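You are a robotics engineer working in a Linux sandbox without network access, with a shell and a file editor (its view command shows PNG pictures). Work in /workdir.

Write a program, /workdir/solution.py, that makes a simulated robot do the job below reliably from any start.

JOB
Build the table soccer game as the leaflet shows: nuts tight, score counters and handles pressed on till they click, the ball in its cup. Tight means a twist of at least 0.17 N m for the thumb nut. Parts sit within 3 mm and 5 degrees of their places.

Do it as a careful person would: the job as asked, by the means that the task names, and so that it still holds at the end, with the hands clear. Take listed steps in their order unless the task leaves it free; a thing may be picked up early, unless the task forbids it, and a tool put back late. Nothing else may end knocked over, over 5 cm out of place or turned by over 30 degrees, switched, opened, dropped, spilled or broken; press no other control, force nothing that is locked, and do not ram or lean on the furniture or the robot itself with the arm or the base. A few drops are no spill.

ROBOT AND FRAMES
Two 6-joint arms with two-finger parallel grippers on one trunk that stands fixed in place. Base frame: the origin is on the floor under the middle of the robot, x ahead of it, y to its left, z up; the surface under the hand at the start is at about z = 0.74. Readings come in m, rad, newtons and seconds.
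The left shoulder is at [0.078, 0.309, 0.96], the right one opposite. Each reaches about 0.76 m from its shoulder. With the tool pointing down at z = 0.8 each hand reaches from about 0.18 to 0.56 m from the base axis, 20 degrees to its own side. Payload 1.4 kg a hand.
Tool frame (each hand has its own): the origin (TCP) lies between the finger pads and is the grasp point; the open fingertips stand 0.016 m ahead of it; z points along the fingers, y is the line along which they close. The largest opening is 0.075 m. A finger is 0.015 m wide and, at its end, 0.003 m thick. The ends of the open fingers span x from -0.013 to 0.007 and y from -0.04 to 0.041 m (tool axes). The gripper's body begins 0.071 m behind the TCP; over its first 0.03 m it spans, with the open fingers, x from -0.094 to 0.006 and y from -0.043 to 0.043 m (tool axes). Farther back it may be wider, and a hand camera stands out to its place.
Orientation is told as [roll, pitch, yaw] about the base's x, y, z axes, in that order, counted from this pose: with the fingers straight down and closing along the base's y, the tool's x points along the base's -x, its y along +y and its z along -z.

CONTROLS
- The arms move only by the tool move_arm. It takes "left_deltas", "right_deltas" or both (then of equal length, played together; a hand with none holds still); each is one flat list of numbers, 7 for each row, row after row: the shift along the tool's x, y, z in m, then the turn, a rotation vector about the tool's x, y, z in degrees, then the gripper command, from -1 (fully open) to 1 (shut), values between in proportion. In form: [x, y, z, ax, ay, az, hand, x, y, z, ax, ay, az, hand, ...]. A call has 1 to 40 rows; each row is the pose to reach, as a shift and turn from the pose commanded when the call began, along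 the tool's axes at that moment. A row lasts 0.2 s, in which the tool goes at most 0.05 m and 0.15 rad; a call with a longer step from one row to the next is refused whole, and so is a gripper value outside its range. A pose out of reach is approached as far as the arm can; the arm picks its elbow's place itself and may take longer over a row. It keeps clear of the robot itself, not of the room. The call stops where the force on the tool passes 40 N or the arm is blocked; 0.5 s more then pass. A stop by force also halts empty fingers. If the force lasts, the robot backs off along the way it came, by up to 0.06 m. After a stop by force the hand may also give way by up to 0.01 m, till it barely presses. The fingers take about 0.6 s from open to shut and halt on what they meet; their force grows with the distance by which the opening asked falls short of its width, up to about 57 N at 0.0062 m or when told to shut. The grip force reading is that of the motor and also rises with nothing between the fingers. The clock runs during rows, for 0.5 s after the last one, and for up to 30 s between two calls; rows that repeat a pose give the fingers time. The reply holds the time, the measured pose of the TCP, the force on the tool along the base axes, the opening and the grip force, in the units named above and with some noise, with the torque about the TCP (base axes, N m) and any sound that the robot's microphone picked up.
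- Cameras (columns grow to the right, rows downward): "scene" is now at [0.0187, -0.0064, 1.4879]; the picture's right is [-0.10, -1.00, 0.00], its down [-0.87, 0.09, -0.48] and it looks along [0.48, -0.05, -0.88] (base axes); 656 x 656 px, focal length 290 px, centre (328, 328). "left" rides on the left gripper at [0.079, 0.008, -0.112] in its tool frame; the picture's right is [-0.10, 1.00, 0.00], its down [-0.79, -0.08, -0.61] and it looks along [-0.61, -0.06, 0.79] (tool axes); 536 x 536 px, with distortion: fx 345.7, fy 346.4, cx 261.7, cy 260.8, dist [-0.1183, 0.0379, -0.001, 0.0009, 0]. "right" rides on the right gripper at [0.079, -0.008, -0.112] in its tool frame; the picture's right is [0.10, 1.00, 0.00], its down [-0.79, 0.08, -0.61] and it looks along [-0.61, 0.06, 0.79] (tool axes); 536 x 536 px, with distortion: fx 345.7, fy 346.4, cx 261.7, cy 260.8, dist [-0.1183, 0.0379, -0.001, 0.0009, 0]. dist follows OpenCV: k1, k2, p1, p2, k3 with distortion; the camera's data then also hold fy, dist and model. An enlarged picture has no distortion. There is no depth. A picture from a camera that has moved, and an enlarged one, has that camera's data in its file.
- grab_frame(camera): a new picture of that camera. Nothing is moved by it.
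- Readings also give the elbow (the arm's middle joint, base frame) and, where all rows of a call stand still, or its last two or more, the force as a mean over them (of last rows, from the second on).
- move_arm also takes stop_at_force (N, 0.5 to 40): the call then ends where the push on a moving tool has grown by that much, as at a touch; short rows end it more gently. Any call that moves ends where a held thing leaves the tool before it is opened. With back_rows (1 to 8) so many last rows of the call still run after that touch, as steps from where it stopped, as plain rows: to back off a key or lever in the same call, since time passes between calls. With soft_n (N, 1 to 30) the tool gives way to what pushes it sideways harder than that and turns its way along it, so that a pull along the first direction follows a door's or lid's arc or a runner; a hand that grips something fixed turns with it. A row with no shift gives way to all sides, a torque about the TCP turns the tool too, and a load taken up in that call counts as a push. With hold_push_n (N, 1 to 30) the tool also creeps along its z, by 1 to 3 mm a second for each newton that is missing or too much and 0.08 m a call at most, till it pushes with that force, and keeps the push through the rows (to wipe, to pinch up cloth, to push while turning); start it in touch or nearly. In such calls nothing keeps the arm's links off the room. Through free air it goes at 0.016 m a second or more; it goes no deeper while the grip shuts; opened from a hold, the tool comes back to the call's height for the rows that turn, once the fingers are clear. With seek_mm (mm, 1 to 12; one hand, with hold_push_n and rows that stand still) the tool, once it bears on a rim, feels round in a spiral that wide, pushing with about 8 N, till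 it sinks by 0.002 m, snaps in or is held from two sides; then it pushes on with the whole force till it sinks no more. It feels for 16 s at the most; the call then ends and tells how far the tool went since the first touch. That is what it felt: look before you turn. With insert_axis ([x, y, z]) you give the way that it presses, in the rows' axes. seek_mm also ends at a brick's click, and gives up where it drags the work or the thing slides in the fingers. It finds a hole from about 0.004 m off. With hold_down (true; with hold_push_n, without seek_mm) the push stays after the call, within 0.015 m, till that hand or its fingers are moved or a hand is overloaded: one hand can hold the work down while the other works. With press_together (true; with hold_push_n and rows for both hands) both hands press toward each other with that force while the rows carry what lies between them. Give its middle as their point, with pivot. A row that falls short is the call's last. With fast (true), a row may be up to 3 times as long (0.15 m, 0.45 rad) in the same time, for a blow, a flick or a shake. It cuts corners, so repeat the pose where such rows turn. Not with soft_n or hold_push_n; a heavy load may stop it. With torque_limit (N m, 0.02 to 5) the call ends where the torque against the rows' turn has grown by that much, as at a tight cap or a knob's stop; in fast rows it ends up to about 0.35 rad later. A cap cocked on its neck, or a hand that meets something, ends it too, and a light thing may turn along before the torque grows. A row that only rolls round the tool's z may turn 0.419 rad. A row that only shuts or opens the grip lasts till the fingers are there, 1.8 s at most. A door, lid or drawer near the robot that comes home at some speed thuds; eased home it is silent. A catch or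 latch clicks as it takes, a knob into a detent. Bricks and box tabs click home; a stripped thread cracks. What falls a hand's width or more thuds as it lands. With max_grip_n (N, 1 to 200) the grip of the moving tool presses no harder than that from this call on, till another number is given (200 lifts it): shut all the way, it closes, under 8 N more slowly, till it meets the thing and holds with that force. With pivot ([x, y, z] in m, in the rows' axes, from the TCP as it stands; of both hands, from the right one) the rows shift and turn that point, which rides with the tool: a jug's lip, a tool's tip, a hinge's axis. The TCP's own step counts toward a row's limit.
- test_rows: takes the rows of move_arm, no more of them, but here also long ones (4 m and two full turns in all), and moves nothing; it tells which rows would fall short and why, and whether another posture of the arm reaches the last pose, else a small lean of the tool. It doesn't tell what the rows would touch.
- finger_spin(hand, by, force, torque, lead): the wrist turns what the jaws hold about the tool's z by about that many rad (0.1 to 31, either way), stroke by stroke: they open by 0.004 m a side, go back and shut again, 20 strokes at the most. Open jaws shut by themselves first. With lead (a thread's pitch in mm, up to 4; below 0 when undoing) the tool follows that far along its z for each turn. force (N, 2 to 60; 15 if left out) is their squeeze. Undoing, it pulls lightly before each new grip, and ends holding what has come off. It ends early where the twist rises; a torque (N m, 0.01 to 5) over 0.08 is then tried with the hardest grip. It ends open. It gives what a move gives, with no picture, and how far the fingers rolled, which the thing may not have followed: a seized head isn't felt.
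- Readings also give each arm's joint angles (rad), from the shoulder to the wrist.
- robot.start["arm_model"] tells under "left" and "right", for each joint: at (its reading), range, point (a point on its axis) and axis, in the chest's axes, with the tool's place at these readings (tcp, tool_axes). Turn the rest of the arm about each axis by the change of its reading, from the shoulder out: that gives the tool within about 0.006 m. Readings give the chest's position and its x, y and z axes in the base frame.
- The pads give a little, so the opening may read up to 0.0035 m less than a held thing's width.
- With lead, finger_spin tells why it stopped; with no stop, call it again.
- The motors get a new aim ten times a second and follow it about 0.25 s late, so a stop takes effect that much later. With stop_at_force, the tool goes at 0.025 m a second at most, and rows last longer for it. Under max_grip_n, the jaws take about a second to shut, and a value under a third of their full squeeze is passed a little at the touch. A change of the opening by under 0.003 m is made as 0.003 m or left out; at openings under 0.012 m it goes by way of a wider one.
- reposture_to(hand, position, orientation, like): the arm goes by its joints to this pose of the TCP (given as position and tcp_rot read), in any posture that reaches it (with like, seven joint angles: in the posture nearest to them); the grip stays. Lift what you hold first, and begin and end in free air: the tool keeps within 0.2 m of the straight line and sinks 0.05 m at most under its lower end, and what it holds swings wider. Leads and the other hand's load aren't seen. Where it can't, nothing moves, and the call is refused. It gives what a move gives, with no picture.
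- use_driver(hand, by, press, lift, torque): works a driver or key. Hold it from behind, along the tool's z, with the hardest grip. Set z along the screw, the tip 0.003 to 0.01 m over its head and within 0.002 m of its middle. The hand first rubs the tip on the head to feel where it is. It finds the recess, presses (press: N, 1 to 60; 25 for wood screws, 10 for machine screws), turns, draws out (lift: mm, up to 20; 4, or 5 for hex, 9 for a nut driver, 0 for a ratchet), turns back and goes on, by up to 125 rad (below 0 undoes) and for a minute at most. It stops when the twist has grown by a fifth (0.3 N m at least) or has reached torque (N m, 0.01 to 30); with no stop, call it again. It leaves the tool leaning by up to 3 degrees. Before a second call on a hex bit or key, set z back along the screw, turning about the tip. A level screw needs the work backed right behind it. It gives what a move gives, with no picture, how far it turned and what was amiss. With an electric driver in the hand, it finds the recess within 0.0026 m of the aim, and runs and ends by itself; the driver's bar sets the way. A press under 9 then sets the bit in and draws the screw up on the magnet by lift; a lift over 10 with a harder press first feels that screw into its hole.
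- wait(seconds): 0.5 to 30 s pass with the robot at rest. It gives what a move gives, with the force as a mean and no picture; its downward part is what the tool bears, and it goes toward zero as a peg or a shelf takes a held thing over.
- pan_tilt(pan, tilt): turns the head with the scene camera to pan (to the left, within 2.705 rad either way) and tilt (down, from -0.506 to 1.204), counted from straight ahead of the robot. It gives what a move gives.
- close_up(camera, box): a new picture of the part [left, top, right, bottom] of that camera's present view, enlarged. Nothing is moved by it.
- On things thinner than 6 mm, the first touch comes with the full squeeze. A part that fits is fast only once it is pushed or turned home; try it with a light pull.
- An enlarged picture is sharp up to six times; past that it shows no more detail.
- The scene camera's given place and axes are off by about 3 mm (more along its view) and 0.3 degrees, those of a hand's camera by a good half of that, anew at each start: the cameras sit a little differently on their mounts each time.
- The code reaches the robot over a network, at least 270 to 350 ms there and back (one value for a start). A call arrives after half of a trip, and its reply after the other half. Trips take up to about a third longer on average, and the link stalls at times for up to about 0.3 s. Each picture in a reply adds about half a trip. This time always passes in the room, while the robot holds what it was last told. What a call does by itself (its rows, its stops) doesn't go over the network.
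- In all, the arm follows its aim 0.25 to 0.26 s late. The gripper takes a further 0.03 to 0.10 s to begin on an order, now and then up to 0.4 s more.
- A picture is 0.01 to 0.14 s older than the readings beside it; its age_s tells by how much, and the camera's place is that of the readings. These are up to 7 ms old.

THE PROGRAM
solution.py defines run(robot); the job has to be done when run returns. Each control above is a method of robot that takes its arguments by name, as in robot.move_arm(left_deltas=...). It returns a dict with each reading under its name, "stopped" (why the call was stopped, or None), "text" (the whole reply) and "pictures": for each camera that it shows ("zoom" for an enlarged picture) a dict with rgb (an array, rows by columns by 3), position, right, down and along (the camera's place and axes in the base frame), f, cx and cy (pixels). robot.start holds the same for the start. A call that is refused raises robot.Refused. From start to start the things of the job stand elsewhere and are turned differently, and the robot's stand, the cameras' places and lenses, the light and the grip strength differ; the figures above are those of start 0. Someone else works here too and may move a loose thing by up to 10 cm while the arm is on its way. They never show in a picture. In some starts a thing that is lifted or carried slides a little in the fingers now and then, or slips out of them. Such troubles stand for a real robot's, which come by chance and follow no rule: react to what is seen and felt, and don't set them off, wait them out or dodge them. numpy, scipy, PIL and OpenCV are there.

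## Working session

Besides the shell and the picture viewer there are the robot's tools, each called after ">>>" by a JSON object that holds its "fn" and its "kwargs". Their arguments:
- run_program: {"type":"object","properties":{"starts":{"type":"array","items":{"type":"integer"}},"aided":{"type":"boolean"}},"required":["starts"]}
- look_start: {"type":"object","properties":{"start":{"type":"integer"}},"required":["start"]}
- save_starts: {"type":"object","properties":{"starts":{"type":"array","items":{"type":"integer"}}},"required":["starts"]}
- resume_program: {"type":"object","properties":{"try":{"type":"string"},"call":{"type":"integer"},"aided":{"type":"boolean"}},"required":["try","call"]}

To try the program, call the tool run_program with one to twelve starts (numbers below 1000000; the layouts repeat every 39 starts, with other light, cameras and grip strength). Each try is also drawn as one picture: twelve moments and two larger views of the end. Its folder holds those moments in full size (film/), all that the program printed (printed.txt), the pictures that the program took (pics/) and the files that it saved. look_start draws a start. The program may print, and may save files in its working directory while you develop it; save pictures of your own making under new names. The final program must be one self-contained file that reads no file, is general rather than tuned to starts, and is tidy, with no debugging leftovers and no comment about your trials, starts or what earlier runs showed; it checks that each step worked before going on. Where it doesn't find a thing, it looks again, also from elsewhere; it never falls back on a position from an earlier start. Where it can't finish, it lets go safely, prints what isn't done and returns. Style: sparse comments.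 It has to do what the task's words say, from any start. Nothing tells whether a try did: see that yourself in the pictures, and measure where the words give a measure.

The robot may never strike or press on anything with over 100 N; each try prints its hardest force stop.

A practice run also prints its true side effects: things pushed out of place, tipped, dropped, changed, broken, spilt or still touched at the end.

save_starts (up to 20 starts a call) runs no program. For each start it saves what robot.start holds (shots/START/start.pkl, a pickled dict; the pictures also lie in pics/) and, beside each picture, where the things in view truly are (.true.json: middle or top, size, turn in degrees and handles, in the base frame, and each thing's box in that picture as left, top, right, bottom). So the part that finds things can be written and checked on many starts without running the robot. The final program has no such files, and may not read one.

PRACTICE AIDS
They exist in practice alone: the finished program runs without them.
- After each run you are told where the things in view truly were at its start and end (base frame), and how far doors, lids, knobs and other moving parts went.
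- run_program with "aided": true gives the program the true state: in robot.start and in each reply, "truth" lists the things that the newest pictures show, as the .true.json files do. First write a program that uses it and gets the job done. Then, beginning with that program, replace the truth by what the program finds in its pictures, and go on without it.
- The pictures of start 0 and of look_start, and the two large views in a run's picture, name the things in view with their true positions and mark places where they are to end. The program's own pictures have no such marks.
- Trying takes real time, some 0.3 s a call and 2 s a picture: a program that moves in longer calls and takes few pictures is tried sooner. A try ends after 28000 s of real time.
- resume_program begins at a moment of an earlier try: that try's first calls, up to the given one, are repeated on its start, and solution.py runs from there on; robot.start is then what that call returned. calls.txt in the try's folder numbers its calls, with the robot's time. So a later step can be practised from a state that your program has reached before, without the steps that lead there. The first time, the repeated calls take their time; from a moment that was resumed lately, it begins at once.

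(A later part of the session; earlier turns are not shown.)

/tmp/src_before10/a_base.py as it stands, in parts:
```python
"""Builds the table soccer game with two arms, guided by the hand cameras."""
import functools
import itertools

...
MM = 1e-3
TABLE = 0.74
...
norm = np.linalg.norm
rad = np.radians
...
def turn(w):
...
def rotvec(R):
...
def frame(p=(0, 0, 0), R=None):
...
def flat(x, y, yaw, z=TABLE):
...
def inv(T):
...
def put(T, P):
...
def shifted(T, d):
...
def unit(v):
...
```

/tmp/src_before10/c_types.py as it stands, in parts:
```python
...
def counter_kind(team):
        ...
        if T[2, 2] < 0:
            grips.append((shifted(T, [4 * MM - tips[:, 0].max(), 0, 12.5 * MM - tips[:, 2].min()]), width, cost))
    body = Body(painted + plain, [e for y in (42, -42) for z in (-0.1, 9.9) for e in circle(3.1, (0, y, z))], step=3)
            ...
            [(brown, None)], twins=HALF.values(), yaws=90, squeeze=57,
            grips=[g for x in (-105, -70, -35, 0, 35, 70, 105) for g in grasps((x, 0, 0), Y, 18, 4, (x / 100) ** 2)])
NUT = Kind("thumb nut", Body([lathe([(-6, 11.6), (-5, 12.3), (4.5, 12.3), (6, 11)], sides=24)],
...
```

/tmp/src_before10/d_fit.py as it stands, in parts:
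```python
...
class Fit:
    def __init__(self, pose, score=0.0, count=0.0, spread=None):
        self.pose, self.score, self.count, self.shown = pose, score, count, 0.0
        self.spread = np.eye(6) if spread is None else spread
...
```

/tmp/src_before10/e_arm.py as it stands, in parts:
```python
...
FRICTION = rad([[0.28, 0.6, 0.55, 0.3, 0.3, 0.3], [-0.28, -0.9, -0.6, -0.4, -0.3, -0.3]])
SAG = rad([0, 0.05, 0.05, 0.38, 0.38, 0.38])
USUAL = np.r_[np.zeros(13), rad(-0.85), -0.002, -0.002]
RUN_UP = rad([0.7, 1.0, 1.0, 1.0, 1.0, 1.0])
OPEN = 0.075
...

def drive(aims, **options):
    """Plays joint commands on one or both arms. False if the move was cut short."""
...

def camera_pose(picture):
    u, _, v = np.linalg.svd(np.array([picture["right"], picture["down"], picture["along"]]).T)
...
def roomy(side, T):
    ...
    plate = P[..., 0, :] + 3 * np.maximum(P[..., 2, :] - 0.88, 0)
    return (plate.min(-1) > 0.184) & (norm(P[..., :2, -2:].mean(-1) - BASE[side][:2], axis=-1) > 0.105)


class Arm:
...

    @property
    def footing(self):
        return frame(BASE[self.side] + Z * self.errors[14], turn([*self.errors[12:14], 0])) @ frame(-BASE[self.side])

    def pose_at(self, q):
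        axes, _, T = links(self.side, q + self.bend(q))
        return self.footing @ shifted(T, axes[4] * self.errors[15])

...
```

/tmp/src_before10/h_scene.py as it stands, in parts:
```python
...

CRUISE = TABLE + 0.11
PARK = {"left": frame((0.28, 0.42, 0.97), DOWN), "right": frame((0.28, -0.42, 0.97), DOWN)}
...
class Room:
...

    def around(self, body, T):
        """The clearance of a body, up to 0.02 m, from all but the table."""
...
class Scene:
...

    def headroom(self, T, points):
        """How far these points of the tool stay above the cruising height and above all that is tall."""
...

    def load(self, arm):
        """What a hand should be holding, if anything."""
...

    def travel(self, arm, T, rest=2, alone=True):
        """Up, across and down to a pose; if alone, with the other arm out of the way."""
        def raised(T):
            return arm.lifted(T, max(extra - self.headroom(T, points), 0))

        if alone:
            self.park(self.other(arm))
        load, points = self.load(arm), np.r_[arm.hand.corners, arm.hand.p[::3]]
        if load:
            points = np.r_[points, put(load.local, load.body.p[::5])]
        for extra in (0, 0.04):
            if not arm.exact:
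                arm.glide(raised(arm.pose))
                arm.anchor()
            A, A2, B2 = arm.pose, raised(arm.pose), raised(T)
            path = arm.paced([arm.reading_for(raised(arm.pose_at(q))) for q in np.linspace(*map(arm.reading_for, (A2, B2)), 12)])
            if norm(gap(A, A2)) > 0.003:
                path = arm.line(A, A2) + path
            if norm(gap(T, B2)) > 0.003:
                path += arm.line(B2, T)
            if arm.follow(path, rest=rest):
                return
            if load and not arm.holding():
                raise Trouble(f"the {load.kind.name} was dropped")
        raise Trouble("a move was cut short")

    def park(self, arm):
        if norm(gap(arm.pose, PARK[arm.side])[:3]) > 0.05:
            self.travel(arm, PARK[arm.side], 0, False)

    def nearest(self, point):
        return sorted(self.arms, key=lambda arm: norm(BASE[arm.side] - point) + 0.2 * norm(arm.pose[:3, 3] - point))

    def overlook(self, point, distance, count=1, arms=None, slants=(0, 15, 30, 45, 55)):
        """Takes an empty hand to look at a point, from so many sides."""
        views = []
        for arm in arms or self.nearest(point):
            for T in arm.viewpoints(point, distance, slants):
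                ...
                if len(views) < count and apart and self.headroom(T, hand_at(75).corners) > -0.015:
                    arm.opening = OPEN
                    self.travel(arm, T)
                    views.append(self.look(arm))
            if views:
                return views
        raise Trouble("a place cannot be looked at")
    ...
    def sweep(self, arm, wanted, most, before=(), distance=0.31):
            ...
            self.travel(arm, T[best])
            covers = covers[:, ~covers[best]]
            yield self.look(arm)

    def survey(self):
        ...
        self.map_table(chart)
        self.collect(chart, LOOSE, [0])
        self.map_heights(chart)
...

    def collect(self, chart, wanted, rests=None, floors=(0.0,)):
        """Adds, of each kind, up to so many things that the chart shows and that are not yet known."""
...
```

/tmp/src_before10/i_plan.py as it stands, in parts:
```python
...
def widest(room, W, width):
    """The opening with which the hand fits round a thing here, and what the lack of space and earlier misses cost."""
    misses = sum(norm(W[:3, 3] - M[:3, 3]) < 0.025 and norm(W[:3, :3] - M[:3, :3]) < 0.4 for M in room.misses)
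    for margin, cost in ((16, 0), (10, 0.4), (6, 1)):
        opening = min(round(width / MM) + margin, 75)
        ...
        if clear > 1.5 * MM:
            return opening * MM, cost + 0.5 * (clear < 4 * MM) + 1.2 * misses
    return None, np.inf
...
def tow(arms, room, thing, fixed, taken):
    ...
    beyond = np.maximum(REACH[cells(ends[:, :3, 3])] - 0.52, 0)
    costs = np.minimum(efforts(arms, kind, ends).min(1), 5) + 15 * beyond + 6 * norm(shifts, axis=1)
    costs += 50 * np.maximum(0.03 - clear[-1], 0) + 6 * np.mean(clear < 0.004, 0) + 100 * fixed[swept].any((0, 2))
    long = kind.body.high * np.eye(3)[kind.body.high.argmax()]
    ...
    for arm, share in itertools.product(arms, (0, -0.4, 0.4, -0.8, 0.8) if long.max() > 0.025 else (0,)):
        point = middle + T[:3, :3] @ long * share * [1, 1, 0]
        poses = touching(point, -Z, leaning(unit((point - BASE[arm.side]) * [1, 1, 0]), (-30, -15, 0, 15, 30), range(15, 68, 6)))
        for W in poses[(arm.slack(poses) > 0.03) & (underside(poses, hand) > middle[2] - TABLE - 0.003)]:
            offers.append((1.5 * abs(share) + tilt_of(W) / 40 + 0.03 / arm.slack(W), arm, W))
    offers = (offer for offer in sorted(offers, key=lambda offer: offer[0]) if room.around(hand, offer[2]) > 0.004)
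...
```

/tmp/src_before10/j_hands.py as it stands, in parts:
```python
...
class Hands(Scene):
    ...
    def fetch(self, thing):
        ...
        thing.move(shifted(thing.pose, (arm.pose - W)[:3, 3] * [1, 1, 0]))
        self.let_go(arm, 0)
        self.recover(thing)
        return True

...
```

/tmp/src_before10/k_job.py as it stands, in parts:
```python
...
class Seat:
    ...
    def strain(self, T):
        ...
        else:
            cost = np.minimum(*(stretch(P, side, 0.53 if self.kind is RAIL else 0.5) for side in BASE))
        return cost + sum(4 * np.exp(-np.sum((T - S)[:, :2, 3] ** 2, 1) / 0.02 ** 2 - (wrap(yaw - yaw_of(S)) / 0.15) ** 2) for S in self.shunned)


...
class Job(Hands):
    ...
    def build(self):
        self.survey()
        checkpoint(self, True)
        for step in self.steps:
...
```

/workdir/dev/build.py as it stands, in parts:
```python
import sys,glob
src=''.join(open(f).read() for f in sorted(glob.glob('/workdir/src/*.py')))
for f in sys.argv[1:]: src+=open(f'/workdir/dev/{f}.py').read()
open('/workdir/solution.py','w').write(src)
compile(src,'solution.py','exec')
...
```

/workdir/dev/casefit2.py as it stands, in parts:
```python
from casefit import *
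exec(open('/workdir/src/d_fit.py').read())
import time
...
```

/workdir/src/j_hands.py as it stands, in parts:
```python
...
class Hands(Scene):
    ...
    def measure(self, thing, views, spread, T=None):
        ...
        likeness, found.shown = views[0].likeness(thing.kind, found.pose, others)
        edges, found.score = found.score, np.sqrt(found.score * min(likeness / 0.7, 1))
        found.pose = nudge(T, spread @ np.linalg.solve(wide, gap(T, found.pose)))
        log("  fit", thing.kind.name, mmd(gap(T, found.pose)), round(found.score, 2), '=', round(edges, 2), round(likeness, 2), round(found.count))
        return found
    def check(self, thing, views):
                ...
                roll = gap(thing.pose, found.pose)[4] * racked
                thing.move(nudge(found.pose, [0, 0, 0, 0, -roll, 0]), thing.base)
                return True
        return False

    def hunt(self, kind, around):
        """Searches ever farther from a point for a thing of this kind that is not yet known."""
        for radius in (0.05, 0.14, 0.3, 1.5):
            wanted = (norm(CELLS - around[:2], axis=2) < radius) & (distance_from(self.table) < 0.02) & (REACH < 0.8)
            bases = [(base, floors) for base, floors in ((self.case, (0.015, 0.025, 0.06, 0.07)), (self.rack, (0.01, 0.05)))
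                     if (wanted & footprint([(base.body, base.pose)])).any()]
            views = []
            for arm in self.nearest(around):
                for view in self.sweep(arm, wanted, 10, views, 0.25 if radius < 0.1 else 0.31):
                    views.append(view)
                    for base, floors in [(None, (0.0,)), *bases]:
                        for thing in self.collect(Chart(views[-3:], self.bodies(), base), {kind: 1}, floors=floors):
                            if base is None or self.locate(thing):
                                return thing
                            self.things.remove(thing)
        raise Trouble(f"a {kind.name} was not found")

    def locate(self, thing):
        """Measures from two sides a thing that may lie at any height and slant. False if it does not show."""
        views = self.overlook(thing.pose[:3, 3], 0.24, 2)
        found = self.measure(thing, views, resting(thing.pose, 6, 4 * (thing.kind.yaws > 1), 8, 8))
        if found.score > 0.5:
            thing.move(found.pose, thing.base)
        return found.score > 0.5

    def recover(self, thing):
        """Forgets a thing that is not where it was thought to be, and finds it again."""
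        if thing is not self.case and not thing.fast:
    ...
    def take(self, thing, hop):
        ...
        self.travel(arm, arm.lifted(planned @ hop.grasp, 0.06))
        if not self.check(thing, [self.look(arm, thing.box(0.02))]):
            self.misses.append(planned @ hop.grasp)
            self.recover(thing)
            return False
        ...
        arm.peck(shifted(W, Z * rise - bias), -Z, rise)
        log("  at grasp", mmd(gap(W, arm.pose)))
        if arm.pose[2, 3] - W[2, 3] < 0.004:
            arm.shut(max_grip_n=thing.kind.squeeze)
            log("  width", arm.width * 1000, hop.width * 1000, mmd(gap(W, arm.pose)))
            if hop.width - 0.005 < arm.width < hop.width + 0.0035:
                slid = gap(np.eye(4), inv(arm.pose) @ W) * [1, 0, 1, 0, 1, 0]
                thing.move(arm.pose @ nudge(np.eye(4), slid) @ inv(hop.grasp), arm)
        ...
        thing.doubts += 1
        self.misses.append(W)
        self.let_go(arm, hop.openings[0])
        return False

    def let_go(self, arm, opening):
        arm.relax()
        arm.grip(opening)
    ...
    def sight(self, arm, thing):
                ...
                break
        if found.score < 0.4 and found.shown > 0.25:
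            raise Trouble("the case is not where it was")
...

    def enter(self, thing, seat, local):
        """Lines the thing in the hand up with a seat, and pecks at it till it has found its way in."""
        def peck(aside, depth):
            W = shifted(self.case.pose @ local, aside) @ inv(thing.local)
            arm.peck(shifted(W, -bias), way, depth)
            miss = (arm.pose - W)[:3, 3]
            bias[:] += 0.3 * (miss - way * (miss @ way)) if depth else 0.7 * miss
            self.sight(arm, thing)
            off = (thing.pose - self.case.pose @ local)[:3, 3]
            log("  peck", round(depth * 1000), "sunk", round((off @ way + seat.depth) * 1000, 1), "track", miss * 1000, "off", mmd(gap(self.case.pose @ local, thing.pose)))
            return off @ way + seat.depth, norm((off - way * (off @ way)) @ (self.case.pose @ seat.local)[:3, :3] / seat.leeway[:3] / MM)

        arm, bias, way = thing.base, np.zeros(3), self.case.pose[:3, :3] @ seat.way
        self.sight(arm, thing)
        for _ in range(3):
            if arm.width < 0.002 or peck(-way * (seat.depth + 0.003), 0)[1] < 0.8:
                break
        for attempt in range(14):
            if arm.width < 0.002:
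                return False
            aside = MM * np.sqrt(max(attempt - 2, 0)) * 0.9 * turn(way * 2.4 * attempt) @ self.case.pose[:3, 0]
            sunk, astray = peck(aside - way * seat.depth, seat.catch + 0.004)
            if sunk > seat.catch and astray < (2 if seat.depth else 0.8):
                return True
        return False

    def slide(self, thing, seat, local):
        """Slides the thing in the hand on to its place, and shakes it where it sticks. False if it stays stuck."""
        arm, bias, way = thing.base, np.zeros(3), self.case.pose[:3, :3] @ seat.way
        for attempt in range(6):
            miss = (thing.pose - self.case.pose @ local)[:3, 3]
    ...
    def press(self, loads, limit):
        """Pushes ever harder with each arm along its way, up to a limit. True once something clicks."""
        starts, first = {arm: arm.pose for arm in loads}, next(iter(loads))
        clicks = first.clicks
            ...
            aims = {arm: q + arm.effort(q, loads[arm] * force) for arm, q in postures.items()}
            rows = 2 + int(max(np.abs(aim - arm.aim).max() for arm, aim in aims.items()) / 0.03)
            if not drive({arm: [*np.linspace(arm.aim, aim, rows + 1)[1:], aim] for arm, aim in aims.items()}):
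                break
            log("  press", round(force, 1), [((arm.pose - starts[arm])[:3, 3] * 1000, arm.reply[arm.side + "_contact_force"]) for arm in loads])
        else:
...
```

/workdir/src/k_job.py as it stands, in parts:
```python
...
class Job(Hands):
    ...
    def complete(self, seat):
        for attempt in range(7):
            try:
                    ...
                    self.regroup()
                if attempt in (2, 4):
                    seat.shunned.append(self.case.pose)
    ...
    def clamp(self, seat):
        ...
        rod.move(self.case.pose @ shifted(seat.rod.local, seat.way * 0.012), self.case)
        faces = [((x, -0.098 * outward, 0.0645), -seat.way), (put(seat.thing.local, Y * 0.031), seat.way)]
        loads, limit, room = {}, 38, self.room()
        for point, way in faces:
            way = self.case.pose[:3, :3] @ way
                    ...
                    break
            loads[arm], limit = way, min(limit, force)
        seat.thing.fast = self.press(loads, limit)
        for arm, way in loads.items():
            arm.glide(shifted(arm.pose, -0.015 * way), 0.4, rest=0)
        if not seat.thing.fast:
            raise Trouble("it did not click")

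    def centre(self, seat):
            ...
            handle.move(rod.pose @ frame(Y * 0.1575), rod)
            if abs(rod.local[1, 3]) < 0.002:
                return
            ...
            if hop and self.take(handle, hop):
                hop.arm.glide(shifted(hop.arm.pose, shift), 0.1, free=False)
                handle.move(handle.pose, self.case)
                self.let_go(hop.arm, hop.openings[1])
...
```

```bash
cd /workdir/dev; cat > /tmp/ed1.py <<'E'
import sys; sys.path.insert(0,'/workdir/dev')
from sub import *
sub('a_base.py','import functools\n','import contextlib\nimport functools\n')
# 1 roomy, 3 drive
between('e_arm.py','def drive(','def camera_pose','''def divided(aims, limit):
    """The arms' commands, with more put in wherever a row would be longer than the limit allows."""
    paths, counts = {arm: [arm.aim, *path] for arm, path in aims.items()}, 1
    for arm, path in paths.items():
        poses = [links(arm.side, q)[2] for q in path]
        steps = np.array([gap(a, b) for a, b in zip(poses, poses[1:])]).reshape(-1, 2, 3)
        counts = np.maximum(counts, np.ceil((norm(steps, axis=2) / limit).max(1)).astype(int))
    return {arm: [q for a, b, n in zip(path, path[1:], counts) for q in np.linspace(a, b, n + 1)[1:]] for arm, path in paths.items()}


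def drive(aims, **options):
    """Plays joint commands on one or both arms. False if the move was cut short."""
    aims = divided(aims, np.array([0.047, 0.14]) * (3 if options.get("fast") else 1))
    for i in range(0, len(next(iter(aims.values()))), 40):
        rows = {arm.side + "_deltas": arm.rows(path[i:i + 40]) for arm, path in aims.items()}
        robot = next(iter(aims)).robot
        try:
            reply = robot.move_arm(**rows, **options)
        except robot.Refused as refusal:
            raise Trouble(f"a move was refused: {refusal}")
        short = "out of reach" in reply["text"]
        for arm, path in aims.items():
            arm.read(reply)
            arm.aim = path[i:i + 40][-1]
            if reply["stopped"] or short:
                arm.aim, arm.exact = arm.q, False
        if reply["stopped"] or short:
            return False
    return True


''')
sub('e_arm.py','''    return (plate.min(-1) > 0.184) & (norm(P[..., :2, -2:].mean(-1) - BASE[side][:2], axis=-1) > 0.105)
''','''    column = norm(P[..., :2, :] - BASE[side][:2, None], axis=-2)
    return (plate.min(-1) > 0.184) & (column.min(-1) > 0.095) & (column[..., -2:].mean(-1) > 0.106)
''',
'SAG = rad([0, 0.05, 0.05, 0.38, 0.38, 0.38])\n','SAG = rad([0, 0.05, 0.05, 0.38, 0.38, 0.38])\nFLEX = 0.066\n',
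'''    @property
    def eye(self):''','''    @property
    def strained(self):
        """The pose while it presses: the links then give, too."""
        return self.pose_at(self.q - FLEX * (self.aim - self.q))

    @property
    def eye(self):''')
# 4 rail grasps
sub('c_types.py','''            grips=[g for x in (-105, -70, -35, 0, 35, 70, 105) for g in grasps((x, 0, 0), Y, 18, 4, (x / 100) ** 2)])''',
'''            grips=[(G, width, (x / 130) ** 2 + 1.5 * (x * G[0, 0] < 40))
                   for x in (-100, -68, -34, 0, 34, 68, 100) for G, width, _ in grasps((x, 0, 0), Y, 18, 4)])''',
'[4 * MM - tips[:, 0].max(), 0, 12.5 * MM - tips[:, 2].min()]','[5.3 * MM - tips[:, 0].max(), 0, 11.8 * MM - tips[:, 2].min()]')
sub('d_fit.py','self.pose, self.score, self.count, self.shown = pose, score, count, 0.0','self.pose, self.score, self.edges, self.count, self.shown = pose, score, score, count, 0.0')
# scene
between('h_scene.py','    def headroom(','    def load(','''    def headroom(self, T, points, skyline=None):
        """How far these points of the tool stay above a skyline, or above the cruising height and all that is tall."""
        P = put(T, points)
        least = np.maximum(CRUISE, self.heights[cells(P)] + 0.02) if skyline is None else skyline[cells(P)]
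        return (P[:, 2] - TABLE - least).min()

    def skyline(self, load):
        """The heights at which a load is carried: clear of all things, yet low, so that a slip does little harm."""
        slopes = [T.box()[:, 2].max() - TABLE - np.maximum(distance_from(footprint([(T.body, T.pose)])) - 0.02, 0)
                  for T in self.things if T is not load]
        return np.max([self.heights + 0.008, *slopes], 0) + 0.022

''')
sub('h_scene.py','CRUISE = TABLE + 0.11','CRUISE = 0.11',
'''[T.box()[:, 2].max() - TABLE - np.maximum(distance_from(footprint([(T.body, T.pose)])) - 0.02, 0)
                  for T in self.things if T is not load]''','''[thing.box()[:, 2].max() - TABLE - np.maximum(distance_from(footprint([(thing.body, thing.pose)])) - 0.02, 0)
                  for thing in self.things if thing is not load]''')
between('h_scene.py','    def travel(','    def park(','''    def travel(self, arm, T, rest=2, alone=True):
        """Up, across and down to a pose; if alone, with the other arm out of the way."""
        def raised(T):
            for _ in range(2):
                T = arm.lifted(T, max(extra - self.headroom(T, points, skyline), 0))
            return T

        if alone:
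            self.park(self.other(arm))
        load, points, skyline, pace = self.load(arm), np.r_[arm.hand.corners, arm.hand.p[::3]], None, 1.0
        if load:
            points, skyline = np.r_[points, put(load.local, load.body.p[::3])], self.skyline(load)
            pace = 0.35 if load.kind is BALL else 0.75
        for extra in (0, 0.04):
            if not arm.exact:
                arm.glide(raised(arm.pose))
                arm.anchor()
            A, A2, B2 = arm.pose, raised(arm.pose), raised(T)
            path = arm.paced([arm.reading_for(raised(arm.pose_at(q))) for q in np.linspace(*map(arm.reading_for, (A2, B2)), 18)], pace)
            if norm(gap(A, A2)) > 0.003:
                path = arm.line(A, A2, pace) + path
            if norm(gap(T, B2)) > 0.003:
                path += arm.line(B2, T, pace)
            if arm.follow(path, rest=rest):
                return
            if load and not arm.holding():
                raise Trouble(f"the {load.kind.name} was dropped")
        raise Trouble("a move was cut short")

    def visit(self, arm, T):
        """Takes an empty hand toward a viewpoint, and looks from where it has got to."""
        arm.opening = OPEN
        with contextlib.suppress(Trouble):
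            self.travel(arm, T)
        return self.look(arm)

''')
sub('h_scene.py','''                    arm.opening = OPEN
                    self.travel(arm, T)
                    views.append(self.look(arm))
''','''                    views.append(self.visit(arm, T))
''','''            self.travel(arm, T)
            done.append(arm.q)
            view = self.look(arm)
''','''            done.append(arm.reading_for(T))
            view = self.visit(arm, T)
''','''            arm.opening = OPEN
            self.travel(arm, T[best])
            covers = covers[:, ~covers[best]]
            yield self.look(arm)
''','''            covers = covers[:, ~covers[best]]
            yield self.visit(arm, T[best])
''','self.collect(chart, LOOSE, [0])','self.collect(chart)')
between('h_scene.py','    def collect(',None,'''    def candidates(self, chart, kind, count, rests=None, floors=(0.0,)):
        """Things of a kind that a chart may show, each with its worth from 0 to 1."""
        offers, base = [], chart.base
        allowed = distance_from(footprint([(base.body, base.pose)]) if base else self.table) < 0.01
        for floor in floors:
            spots = [spot for spot in chart.spot(kind, rests, count=100, floor=floor) if allowed[cells(spot[1][:3, 3])]]
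            for likeness, T in spots[:count]:
                found, overlap = chart.examine(kind, T)
                if found.score > (0.45 if base else 0.3) and overlap > 0.5:
                    offers.append((likeness * found.score * overlap, Thing(kind, found.pose if base else kind.settled(found.pose), base)))
        return offers

    def collect(self, chart):
        """Adds the loose things that the first survey shows."""
        offers = [offer for kind, count in LOOSE.items() for offer in self.candidates(chart, kind, count + 14, [0])]
        added = []
        for worth, thing in sorted(offers, key=lambda offer: -offer[0]):
            own = footprint([(thing.body, thing.pose)])
            shared = (own & footprint([(t.body, t.pose) for t in added])).sum() / own.sum()
            if worth > 0.12 and shared < 0.25 and sum(t.kind is thing.kind for t in added) < LOOSE[thing.kind]:
                added.append(thing)
                log("found", thing.kind.name, thing.pose[:2, 3] * 1000, round(np.degrees(yaw_of(thing.pose))), round(worth, 2))
        self.things += added

''')
# hands
between('j_hands.py','    def hunt(','    def locate(','''    def hunt(self, kind, around):
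        """Searches ever farther from a point for a thing of this kind that is not yet known."""
        views, ghosts = [], []
        for radius, least in ((0.04, 0.25), (0.12, 0.2), (0.28, 0.17), (1.5, 0.12)):
            wanted = (norm(CELLS - around[:2], axis=2) < radius + kind.radius) & (distance_from(self.table) < 0.02) & (REACH < 0.8)
            bases = [(base, floors) for base, floors in ((self.case, (0.015, 0.025, 0.06, 0.07)), (self.rack, (0.01, 0.05)))
                     if (wanted & footprint([(base.body, base.pose)])).any()]
            for arm in self.nearest(around):
                new = list(self.sweep(arm, wanted, 10, views, 0.25 if radius + kind.radius < 0.1 else 0.31))
                views += new
                if not views or not new and arm is not self.nearest(around)[0]:
                    continue
                offers = [offer for base, floors in [(None, (0.0,)), *bases]
                          for offer in self.candidates(Chart(views, self.bodies(), base), kind, 4 if base else 12, floors=floors)]
                for worth, thing in sorted(offers, key=lambda offer: -offer[0]):
                    place = thing.pose[:3, 3]
                    log("  offer", kind.name, place * 1000, round(np.degrees(yaw_of(thing.pose))), round(worth, 2), bool(thing.base))
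                    if worth > least and norm((place - around)[:2]) < radius + 0.015 and all(norm(place - p) > 0.008 for p in ghosts):
                        self.things.append(thing)
                        if thing.base is None or self.locate(thing):
                            log("found", kind.name, thing.pose[:3, 3] * 1000, round(np.degrees(yaw_of(thing.pose))), round(worth, 2))
                            return thing
                        self.things.remove(thing)
                        ghosts.append(place)
        raise Trouble(f"a {kind.name} was not found")

''')
sub('j_hands.py','''        edges, found.score = found.score, np.sqrt(found.score * min(likeness / 0.7, 1))''','''        found.score = np.sqrt(found.edges * min(likeness / 0.7, 1))''',
"'=', round(edges, 2)","'=', round(found.edges, 2)",
'''                thing.move(nudge(found.pose, [0, 0, 0, 0, -roll, 0]), thing.base)
''','''                thing.move(nudge(found.pose, [0, 0, 0, 0, -roll, 0]), thing.base)
                thing.doubts = min(thing.doubts, 2 if found.score > 0.8 else 9)
''',
'''        log("  at grasp", mmd(gap(W, arm.pose)))
        if arm.pose[2, 3] - W[2, 3] < 0.004:
''','''        log("  at grasp", mmd(gap(W, arm.pose)))
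        if 0.0012 < -gap(W, arm.pose)[2] < 0.006:
            arm.ramp(arm.aim + arm.reading_for(W) - arm.q)
            log("  at grasp again", mmd(gap(W, arm.pose)))
        if arm.pose[2, 3] - W[2, 3] < 0.004:
''',
'''        self.let_go(arm, hop.openings[0])
        return False
''','''        self.let_go(arm, hop.openings[0])
        if thing.base is None:
            self.recover(thing)
        return False
''',
'''        self.check(thing, [self.look(arm, thing.box(0.02))])
        W = shifted(W, (thing.pose - planned)[:3, 3])
''','''        self.misses.append(W)
        if not self.check(thing, [self.look(arm, thing.box(0.02))]):
            self.recover(thing)
            return True
        W = shifted(W, (thing.pose - planned)[:3, 3])
''',
'''        if found.score < 0.4 and found.shown > 0.25:''','''        if found.score < 0.4 and found.shown > 0.25 or found.edges < 0.5 and found.count > 25:''')
between('j_hands.py','    def enter(','    def slide(','''    def enter(self, thing, seat, local):
        """Lines the thing in the hand up with a seat, and pecks at it till it has found its way in."""
        def peck(aside, depth):
            W = shifted(self.case.pose @ local, aside) @ inv(thing.local)
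            arm.peck(frame(W[:3, 3] - bias[0], turn(-bias[1]) @ W[:3, :3]), way, depth)
            miss, twist = (arm.pose - W)[:3, 3], rotvec(arm.pose[:3, :3] @ W[:3, :3].T)
            bias[:] += 0.3 * np.array([miss - way * (miss @ way), way * (twist @ way)]) if depth else 0.7 * np.array([miss, twist])
            self.sight(arm, thing)
            off = (thing.pose - self.case.pose @ local)[:3, 3]
            log("  peck", round(depth * 1000), "sunk", round((off @ way + seat.depth) * 1000, 1), "track", miss * 1000, "off", mmd(gap(self.case.pose @ local, thing.pose)))
            return off @ way + seat.depth, norm((off - way * (off @ way)) @ (self.case.pose @ seat.local)[:3, :3] / seat.leeway[:3] / MM)

        def hopeless():
            return arm.width < 0.002 or arm.slack(self.case.pose @ local @ inv(thing.local)) < 0

        arm, bias, way = thing.base, np.zeros((2, 3)), self.case.pose[:3, :3] @ seat.way
        self.sight(arm, thing)
        for _ in range(3):
            if hopeless() or peck(-way * (seat.depth + 0.003), 0)[1] < 0.8:
                break
        for attempt in range(14):
            if hopeless():
                return False
            aside = MM * np.sqrt(max(attempt - 2, 0)) * 0.9 * turn(way * 2.4 * attempt) @ self.case.pose[:3, 0]
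            sunk, astray = peck(aside - way * seat.depth, seat.catch + 0.004)
            if sunk > seat.catch and astray < (2 if seat.depth else 0.8):
                return True
        return False

''')
between('j_hands.py','        starts, first = {arm: arm.pose','            rows = 2 + int(','''        starts, first, ways = {arm: arm.pose for arm in loads}, next(iter(loads)), np.array(list(loads.values()))
        clicks = first.clicks
        for force in np.r_[1, 2, 4, np.arange(6, limit, 3), limit, limit]:
            moved = np.array([(arm.strained - starts[arm])[:3, 3] for arm in loads])
            along = np.sum(moved * ways, 1, keepdims=True)
            astray = moved - ways * along
            if first.clicks > clicks or norm(astray, axis=1).max() > 0.01 or np.abs(along).max() > 0.03:
                break
            postures = {arm: arm.reading_for(shifted(starts[arm], shift)) for arm, shift in zip(loads, ways * along.mean() - astray)}
            aims = {arm: q + arm.effort(q, loads[arm] * force) for arm, q in postures.items()}
''')
sub('j_hands.py','[((arm.pose - starts[arm])[:3, 3] * 1000,','[((arm.strained - starts[arm])[:3, 3] * 1000,')
# tow
sub('i_plan.py','''    misses = sum(norm(W[:3, 3] - M[:3, 3]) < 0.025 and norm(W[:3, :3] - M[:3, :3]) < 0.4 for M in room.misses)
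''','','+ 1.2 * misses','+ 1.2 * room.missed(W)',
'''    costs = np.minimum(efforts(arms, kind, ends).min(1), 5) + 15 * beyond + 6 * norm(shifts, axis=1)
''','''    costs = np.minimum(efforts(arms, kind, ends).min(1), 5 if REACH[cells(T[:3, 3])] > 0.5 else 100) + 15 * beyond + 6 * norm(shifts, axis=1)
''','''        point = middle + T[:3, :3] @ long * share * [1, 1, 0]
        poses = touching(point, -Z, leaning(unit((point - BASE[arm.side]) * [1, 1, 0]), (-30, -15, 0, 15, 30), range(15, 68, 6)))
''','''        point = middle + T[:3, :3] @ long * share * [1, 1, 0]
        outward = unit((point - BASE[arm.side]) * [1, 1, 0])
        poses = touching(point + 0.002 * outward, -Z, leaning(outward, (-30, -15, 0, 15, 30), range(15, 68, 6)))
''','+ 0.03 / arm.slack(W), arm, W))','+ 0.03 / arm.slack(W) + room.missed(W), arm, W))')
sub('h_scene.py','''    def around(self, body, T):''','''    def missed(self, W):
        return sum(norm(W[:3, 3] - M[:3, 3]) < 0.025 and norm(W[:3, :3] - M[:3, :3]) < 0.4 for M in self.misses)

    def around(self, body, T):''')
# job
sub('k_job.py','for attempt in range(7):','for attempt in range(9):','if attempt in (2, 4):','if attempt in (3, 5, 7):',
'((x, -0.098 * outward, 0.0645), -seat.way), (put(seat.thing.local, Y * 0.031), seat.way)]','((x, -0.098 * outward, 0.0635), -seat.way, -0.12), (put(seat.thing.local, Y * 0.031), seat.way, 0.02)]',
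'for point, way in faces:','for point, way, slope in faces:',
'loads[arm], limit = way, min(limit, force)','loads[arm], limit = unit(way + Z * slope), min(limit, force)',
'''            arm.glide(shifted(arm.pose, -0.015 * way), 0.4, rest=0)
''','''            arm.glide(shifted(arm.pose, -0.015 * way), 0.4, rest=0)
        self.find_case()
''',
'''            if abs(rod.local[1, 3]) < 0.002:''','''            if abs(rod.local[1, 3]) < 0.0025:''',
'''                hop.arm.glide(shifted(hop.arm.pose, shift), 0.1, free=False)
''','''                self.haul(hop.arm, [shifted(hop.arm.pose, shift * share) for share in (0.6, 1, 1, 1)], unit(shift))
''')
E
python3 /tmp/ed1.py; cd /workdir; python3 dev/build.py rec ck _cfg x8; grep -n "CRUISE" src/*
```

```text
2534 lines
src/h_scene.py:3:CRUISE = 0.11
src/h_scene.py:96:        least = np.maximum(CRUISE, self.heights[cells(P)] + 0.02) if skyline is None else skyline[cells(P)]
```

```bash
cd /workdir/dev; cat > /tmp/ed2.py <<'E'
import sys; sys.path.insert(0,'/workdir/dev')
from sub import *
sub('j_hands.py','''            for arm in self.nearest(around):
                new = list(''','''            for rank, arm in enumerate(self.nearest(around)):
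                new = list(''','''if not views or not new and arm is not self.nearest(around)[0]:''','''if not views or rank and not new:''',
'''                thing.doubts = min(thing.doubts, 2 if found.score > 0.8 else 9)
''','''                if found.score > 0.8:
                    thing.doubts = min(thing.doubts, 2)
''')
sub('k_job.py','''        self.find_case()
        if not seat.thing.fast:''','''            self.let_go(arm, 0)
        self.find_case()
        if not seat.thing.fast:''')
E
python3 /tmp/ed2.py; sed -i 's/0\.0645/0.0635/' dry.py
cat > final.py <<'E'
# final.py: builds solution.py without the dev statements
import ast,glob,sys
src=''.join(open(f).read() for f in sorted(glob.glob('/workdir/src/*.py')))
drop=set()
for n in ast.walk(ast.parse(src)):
    if isinstance(n,ast.Expr) and isinstance(n.value,ast.Call) and getattr(n.value.func,'id','') in ('log','checkpoint'):
        drop|=set(range(n.lineno,n.end_lineno+1))
lines=[l for i,l in enumerate(src.split('\n'),1) if i not in drop and not l.endswith('# dev')]
src='\n'.join(lines)
import re
src=re.sub(r'\n*(\n# -{20,} [^\n]*\n)',r'\n\n\1',src); src=re.sub(r'\n{4,}','\n\n\n',src).rstrip()+'\n'
tree=ast.parse(src)
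for f in ast.walk(tree):
    if isinstance(f,ast.FunctionDef):
        st={n.id for n in ast.walk(f) if isinstance(n,ast.Name) and isinstance(n.ctx,ast.Store)}|{a.arg for a in f.args.args}
        ld={n.id for n in ast.walk(f) if isinstance(n,ast.Name) and isinstance(n.ctx,ast.Load)}
        u=st-ld-{'_','self'}
        if u: print('unused in',f.name,u)
names=[n.id for n in ast.walk(tree) if isinstance(n,ast.Name) and isinstance(n.ctx,ast.Load)]+[n.attr for n in ast.walk(tree) if isinstance(n,ast.Attribute)]
for n in ast.walk(tree):
    if isinstance(n,(ast.FunctionDef,ast.ClassDef)) and n.name not in names and not n.name.startswith('__') and n.name!='run': print('never used',n.name)
for n in tree.body:
    if isinstance(n,ast.Assign):
        for t in ast.walk(n):
            if isinstance(t,ast.Name) and isinstance(t.ctx,ast.Store) and t.id not in names: print('never used',t.id)
open(sys.argv[1] if len(sys.argv)>1 else '/workdir/solution.py','w').write(src)
print(len(src.splitlines()),'lines, longest',max(map(len,src.splitlines())))
E
python3 final.py /tmp/final.py
export OMP_NUM_THREADS=1; (timeout 560 python3 dry.py 2 4 7 9 10 11 12 13 14 > /tmp/d0.txt 2>&1 &  timeout 560 python3 dry.py 17 18 19 20 21 22 23 24 25 26 > /tmp/d1.txt 2>&1; wait); ./dr.sh
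```

```text
unused in screw {'miss'}
never used _
2368 lines, longest 151
2 ok 54s {c35, h5, t2} (374,-190,11) N N N (399,-219,0) N tow:red score C40/14 tow:blue scor C23/0 (374,-40,0) H33/40 H30/40 H26/36 (424,-40,0) H34/40 (459,-30,11) br 0 tilt 0 open 38 handle of the red defense rod: no poke [0. 1. 0.]
4 ok 48s {c30, h5, t2} (369,-170,35) N N N (424,-70,0) tow:thumb nut N C32/0 tow:handle (329,-50,0) C26/7 H32/40 H27/40 H31/40 (414,-40,0) H33/40 (459,-30,11) br 0 tilt 0 open 38
7 ok 108s {c33, h9, t1} tow:thumb nut (374,-180,32) N N N (419,-230,41) N C40/0 C22/0 (309,-60,0) H33/40 H29/40 (319,-110,0) H27/34 (359,-100,-5) (364,-120,0) (319,-100,-2) (419,-130,-2) H29/40 (444,-130,2) br 16 tilt 7 open 28 handle of the blue attack rod: no poke [ 0. -1.  0.] handle of the red defense rod: no poke [-0.  1.  
9 ok 48s {c36, h5, t0} (359,-180,17) N N N (409,-50,0) N C40/0 (319,-50,0) C25/7 H31/40 H28/40 H31/40 (414,-40,0) H32/40 (459,-30,11) br 0 tilt 7 open 38
10 ok 52s {c32, h4, t3} (389,-190,6) N N N180 tow:thumb nut N198 C22/0 tow:red score C0/14 (369,-40,0) H32/40 H30/37 H25/35 tow:handle (424,-40,0) H32/40 (459,-30,12) br 0 tilt 0 open 38 handle of the red defense rod: no poke [-0.  1.  0.]
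11 ok 49s {c33, h5, t0} (379,-190,29) N N N (399,-219,0) N C40/7 C22/0 (374,-40,0) H32/40 H30/40 H25/35 (424,-40,0) H33/40 (459,-30,11) br 0 tilt 0 open 38 handle of the red defense rod: no poke [0. 1. 0.]
12 ok 46s {c32, h5, t0} (359,-140,38) N N N (389,-60,0) N C40/7 (319,-50,0) C24/14 H32/40 H28/40 H31/40 (414,-40,0) H32/40 (459,-30,11) br 0 tilt 0 open 38
13 ok 49s {c28, h5, t2} (369,-190,14) N N N (399,-210,-3) tow:thumb nut N C40/7 C22/0 (374,-60,0) H31/40 H29/40 H25/35 tow:handle (424,-40,0) H33/40 (459,-40,8) br 0 tilt 0 open 38 handle of the red defense rod: no poke [0. 1. 0.]
14 ok 51s {c30, h5, t0} (384,-190,20) N N N (394,-50,0) N C0/0 (374,-170,0) C26/0 (389,-50,0) H28/40 H33/40 H33/40 H25/34 (444,-80,11) br 16 tilt 7 open 28
17 ok 60s {c30, h5, t0} (384,-190,20) N N N (399,-219,0) N C40/7 C23/0 (374,-40,0) H32/40 H30/34 H24/35 (384,-70,0) H32/40 (459,-150,8) br 16 tilt 14 open 28 handle of the red defense rod: no poke [0. 1. 0.]
18 FAILED the handle of the red defense rod could not be fitted 113s {c30, h8, t1} (364,-200,14) N N N tow:thumb nut (404,-219,8) N C28/7 C22/0 (319,-50,0) H32/40 H32/40 H29/40 (329,-70,-5) (339,-110,0) (319,0,-5) (309,-29,-5) (319,-19,-2) handle of the red defense rod: no poke [0. 1. 0.]
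19 ok 54s {c33, h7, t1} (379,-190,29) N N N (399,-219,0) N C28/7 C22/0 (379,-40,0) H32/40 H29/40 (429,-40,0) H33/40 (334,-50,0) (369,-50,0) tow:handle H25/36 (459,-30,11) br 0 tilt 0 open 38 handle of the blue defense rod: it cannot be brought to its place handle of the red defense rod: no poke [0. 1. 0.]
20 ok 62s {c33, h5, t1} (379,-190,26) N N N tow:handle (399,-219,0) N C40/14 C23/0 (374,-40,0) H31/40 H30/40 H24/33 (424,-40,0) H33/40 (459,-30,8) br 0 tilt 0 open 38 handle of the red defense rod: no poke [0. 1. 0.]
21 ok 48s {c34, h5, t0} (369,-170,14) N N N (419,-60,0) N C35/0 (349,-60,0) C23/7 H30/40 H30/40 H26/37 (414,-40,0) H32/40 (459,-30,11) br 0 tilt 0 open 38
22 ok 50s {c32, h5, t2} (384,-190,23) N N N (399,-219,0) tow:thumb nut N C40/14 tow:blue scor C23/0 (374,-40,0) H33/40 H30/40 H26/36 (424,-40,0) H33/40 (459,-30,11) br 0 tilt 7 open 38 handle of the red defense rod: no poke [0. 1. 0.]
23 ok 56s {c34, h5, t2} (389,-190,5) N N N180 N198 C22/0 tow:red score C0/0 (379,-40,0) H32/40 H29/40 tow:handle (429,-40,0) H32/40 (364,-40,0) H26/36 (459,-30,12) br 0 tilt 0 open 38 handle of the red defense rod: no poke [-0.  1.  0.]
24 ok 53s {c31, h5, t0} (359,-170,17) N N N (409,-70,0) N C34/7 (319,-50,0) C26/7 H32/40 H28/40 H31/40 (404,-40,0) H33/40 (409,-40,14) br 16 tilt 14 open 28
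25 ok 44s {c29, h5, t1} (369,-200,11) N N N (404,-239,11) N C40/14 C23/0 (359,-40,0) H33/40 H31/40 H27/38 tow:handle (414,-40,0) H33/40 (454,-30,11) br 0 tilt 7 open 38 handle of the red defense rod: no poke [0. 1. 0.]
```

```bash
cd /workdir/dev; export OMP_NUM_THREADS=1; cat > /tmp/t1.py <<'E'
import sys; sys.path.insert(0,'/workdir/dev')
from dry import *
import env
S=layout(2); S.things=[S.case]
seats=S.seats()
S.case.move(flat(.374,-.04,0))
for seat in seats:
    if seat.kind in (*RODS,RAIL,GOAL,NUT,*COUNTERS):
        seat.thing=Thing(seat.kind,S.case.pose@shifted(seat.local,-Z*.006*(seat.kind is NUT)),S.case); S.things.append(seat.thing)
old=env.roomy
def r2(side,T):
    P = T[..., :3, :] @ HULL.T
    plate = P[..., 0, :] + 3 * np.maximum(P[..., 2, :] - 0.88, 0)
    return (plate.min(-1) > 0.184) & (norm(P[..., :2, -2:].mean(-1) - BASE[side][:2], axis=-1) > 0.105)
rng=np.random.default_rng(0)
for seat in S.steps[6]:
  for x0 in (.30,.34,.374,.41):
    S.case.move(flat(x0,-.04,0))
    out=[]
    for k in range(3):
      for arm in S.arms: arm.errors=USUAL+PRIOR*rng.normal(size=ERRORS)*.8
      for name,r,z in (('new',old,.0635),('new',old,.0645),('old',r2,.0635)):
        env.roomy=r
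        rod,x,outward=seat.rod.thing,seat.local[0,3],-seat.way[1]; rod.move(S.case.pose@shifted(seat.rod.local,seat.way*.012),S.case)
        way=S.case.pose[:3,:3]@-seat.way
        T,f=poke(S.left if way[1]<0 else S.right,S.room(),put(S.case.pose,(x,-.098*outward,z)),way)
        out.append('%2d/%2d'%(f,0 if T is None else tilt_of(T)))
      out.append('|')
    print(seat.name[14:],x0,*out)
E
python3 /tmp/t1.py
```

```text
red defense rod 0.3  0/ 0 28/42  0/ 0 |  0/ 0 28/42  0/ 0 |  0/ 0 28/42  0/ 0 |
red defense rod 0.34  0/ 0 35/66  0/ 0 |  0/ 0 35/66  0/ 0 |  0/ 0 35/66  0/ 0 |
red defense rod 0.374  0/ 0 38/58  0/ 0 |  0/ 0 40/66  0/ 0 |  0/ 0 40/66  0/ 0 |
red defense rod 0.41 33/50 40/66 33/50 | 33/50 40/66 33/50 | 33/50 40/66 33/50 |
red attack rod 0.3 32/50 40/66 32/50 | 32/50 40/66 32/50 | 33/50 40/66 33/50 |
red attack rod 0.34 32/50 40/66 32/50 | 32/50 40/66 32/50 | 31/50 40/66 31/50 |
red attack rod 0.374 30/50 40/66 30/50 | 30/50 40/66 30/50 | 30/50 40/66 30/50 |
red attack rod 0.41 28/50 38/66 28/50 | 27/50 36/66 27/50 | 26/50 35/66 26/50 |
blue attack rod 0.3  0/ 0 40/66  0/ 0 |  0/ 0 40/66  0/ 0 |  0/ 0 40/66  0/ 0 |
blue attack rod 0.34 31/50 40/66 31/50 | 32/50 40/66 32/50 | 32/50 40/66 32/50 |
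blue attack rod 0.374 31/50 40/66 31/50 | 31/50 40/66 31/50 | 32/50 40/66 32/50 |
blue attack rod 0.41 32/50 40/66 32/50 | 30/50 40/66 30/50 | 31/50 40/66 31/50 |
blue defense rod 0.3 30/50 40/66 30/50 | 30/50 40/66 30/50 | 29/50 40/66 29/50 |
blue defense rod 0.34 27/50 38/66 27/50 | 28/50 39/66 28/50 | 28/50 40/66 28/50 |
blue defense rod 0.374 25/50 34/66 25/50 | 25/50 34/66 25/50 | 25/50 34/66 25/50 |
blue defense rod 0.41 23/50 30/66 23/50 | 22/50 29/66 22/50 | 22/50 29/66 22/50 |
```

```bash
cd /workdir/dev; export OMP_NUM_THREADS=1; sed -i 's/0\.0635/0.0645/' dry.py ../src/k_job.py; cat > /tmp/t1.py <<'E'
import sys; sys.path.insert(0,'/workdir/dev')
from dry import *
import env
S=layout(2); S.things=[S.case]
rng=np.random.default_rng(0)
seat=S.steps[5][0]
for y in (-.3,-.25,-.2,-.15,-.1,-.05):
  out=[]
  for x0 in (.2,.22,.24,.25,.26,.27,.28,.3):
    o=[]
    for k,yaw in enumerate((0,.2,.5)):
      for arm in S.arms: arm.errors=USUAL+PRIOR*rng.normal(size=ERRORS)*.8
      T=flat(x0,y,yaw)@frame(X*.144)
      ends,c=seat.fitting(S.arms,T); e,g=np.unravel_index(c.argmin(),c.shape); n=len(seat.kind.grasps)
      o.append('%2d'%S.arms[g//n].strength(ends[e]@seat.kind.grasps[g%n],-Z) if np.isfinite(c.min()) else '--')
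    out.append(' '.join(o)+' |')
  print('%5.2f'%y,*out)
E
python3 /tmp/t1.py
```

```text
-0.30 -- -- -- | -- -- -- | 40  0 40 |  0 40 40 | 40 34 40 | 40 40 40 | 34 40 40 | 34 40 40 |
-0.25 -- -- -- | -- -- -- | 40  0 40 |  0 40 34 | 40 34 40 | 40 40 34 | 40 34 40 | 40 40 40 |
-0.20 -- -- -- | -- -- -- | 40  0 40 | 40  0 34 |  0 20 40 | 40 20 34 | 40 34 40 | 40 40 40 |
-0.15 -- -- -- | -- -- -- |  0  0 34 | 40 17 40 | 34 26 34 | 40 34 40 | 40 28 40 | 40 40 40 |
-0.10 -- -- -- | -- -- -- | 25  0 30 |  0 31 31 | 40 31 32 | 40 30 34 | 40 34 38 | 40 40 40 |
-0.05 -- -- -- | -- -- -- |  0 29 36 |  0 36 35 | 40 36 35 | 34 36 37 | 40 40 35 | 40 40 35 |
```

```bash
cd /workdir/dev; export OMP_NUM_THREADS=1; python3 - <<'E'
from sub import *
sub('k_job.py','''            cost = np.minimum(*(stretch(P, side, 0.53 if self.kind is RAIL else 0.5) for side in BASE))
''','''            cost = np.minimum(*(stretch(P, side, 0.53 if self.kind is RAIL else 0.5) for side in BASE))
            cost += np.exp((0.262 - P[:, 0]) / 0.005) * (self.kind in COUNTERS)
''')
E
(timeout 560 python3 dry.py 2 4 7 9 10 11 12 13 14 > /tmp/d0.txt 2>&1 &  timeout 560 python3 dry.py 17 18 19 20 21 22 23 24 25 26 > /tmp/d1.txt 2>&1; wait); ./dr.sh
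```

```text
2 ok 57s {c35, h5, t3} (374,-190,11) N N N (404,-200,-21) N tow:blue scor C26/7 tow:red score C40/0 (439,-40,0) H H H34/38 tow:handle (364,-40,0) H37/37 (459,-30,11) br 0 tilt 0 open 38
4 ok 53s {c32, h5, t2} (364,-190,17) N N N (424,-70,0) tow:thumb nut N C32/0 tow:handle (329,-50,0) C26/7 H H39/40 H (414,-40,0) H (459,-30,11) br 0 tilt 0 open 38
7 ok 82s {c33, h7, t2} tow:thumb nut (364,-190,17) N N N (424,-170,17) N tow:red score C34/7 (369,-200,17) C26/0 (309,-60,0) H H H (329,-100,0) (379,-120,0) H (444,-160,5) br 16 tilt 7 open 28 handle of the red defense rod: it cannot be brought to its place
9 ok 47s {c35, h5, t0} (359,-180,17) N N N (419,-50,0) N C35/0 (319,-50,0) C25/7 H H H39/40 (414,-40,0) H (459,-30,11) br 0 tilt 7 open 38
10 ok 54s {c35, h5, t2} (379,-190,9) N N N (409,-200,-17) tow:thumb nut N C40/0 C21/0 (424,-40,0) H H H35/38 tow:handle (369,-40,0) H34/35 (459,-30,12) br 0 tilt 0 open 38
11 ok 44s {c34, h4, t0} (374,-190,11) N N N (409,-229,-12) N C40/0 C22/0 (374,-40,0) H H H33/35 H34/40 (459,-30,11) br 0 tilt 0 open 38
12 ok 44s {c32, h6, t0} (359,-180,20) N N N (384,-50,0) N (319,-50,0) C26/7 (424,-40,0) C40/0 H H H34/38 (334,-40,0) H39/40 (459,-30,11) br 0 tilt 0 open 38
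13 ok 52s {c31, h5, t1} (369,-190,14) N N N (409,-200,-18) tow:thumb nut N C40/0 C24/7 (444,-60,0) H H H32/36 (354,-40,0) H37/37 (459,-40,8) br 0 tilt 0 open 38
14 ok 38s {c29, h5, t0} (379,-180,8) N N N (414,-60,0) N C33/7 (374,-170,0) C26/0 (389,-50,0) H39/40 H H34/40 H33/34 (444,-80,11) br 16 tilt 7 open 28
17 ok 55s {c31, h4, t0} (364,-190,14) N N N (409,-200,-18) N C40/0 C25/7 (379,-40,0) H H H40/34 H32/34 (454,-150,8) br 16 tilt 14 open 28
18 ok 90s {c32, h5, t0} (364,-200,14) N N N (409,-230,35) N198 C40/0 C22/0 (319,-40,0) H H H (344,-110,-3) H28/40 (444,-170,11) br 16 tilt 7 open 28
19 ok 50s {c34, h5, t1} (364,-190,17) N N N (414,-70,0) N C34/0 (324,-50,0) C25/7 H H H (414,-40,0) tow:handle H39/40 (459,-30,11) br 0 tilt 0 open 38
20 ok 59s {c33, h4, t0} (374,-190,11) N N N (409,-239,-11) N C34/0 C23/0 (374,-40,0) H H H33/33 H34/40 (459,-30,11) br 0 tilt 0 open 38
21 ok 64s {c35, h5, t1} (364,-170,11) N N N198 (404,-170,-23) N tow:blue scor C25/7 C40/0 (419,-50,0) H H H34/39 (354,-40,0) H36/36 (459,-30,11) br 0 tilt 0 open 38
22 ok 44s {c32, h4, t1} (369,-190,20) N N N (409,-270,14) N C40/7 tow:blue scor C23/0 (374,-40,0) H H H35/36 H35/40 (459,-30,11) br 0 tilt 7 open 38
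23 ok 45s {c31, h5, t2} (379,-190,5) N N N198 (419,-50,0) N tow:red score C40/0 (359,-80,0) C21/0 H H H36/36 (414,-40,0) tow:handle H (459,-30,12) br 0 tilt 0 open 38
24 ok 44s {c31, h5, t0} (359,-170,17) N N N (414,-70,0) N C34/0 (319,-50,0) C26/7 H H H (404,-40,0) H39/40 (409,-40,14) br 16 tilt 14 open 28
25 ok 41s {c30, h4, t1} (369,-200,11) N N N (409,-260,14) N C40/7 C23/0 (359,-40,0) H H H37/38 tow:handle H34/40 (454,-30,11) br 0 tilt 7 open 38
```

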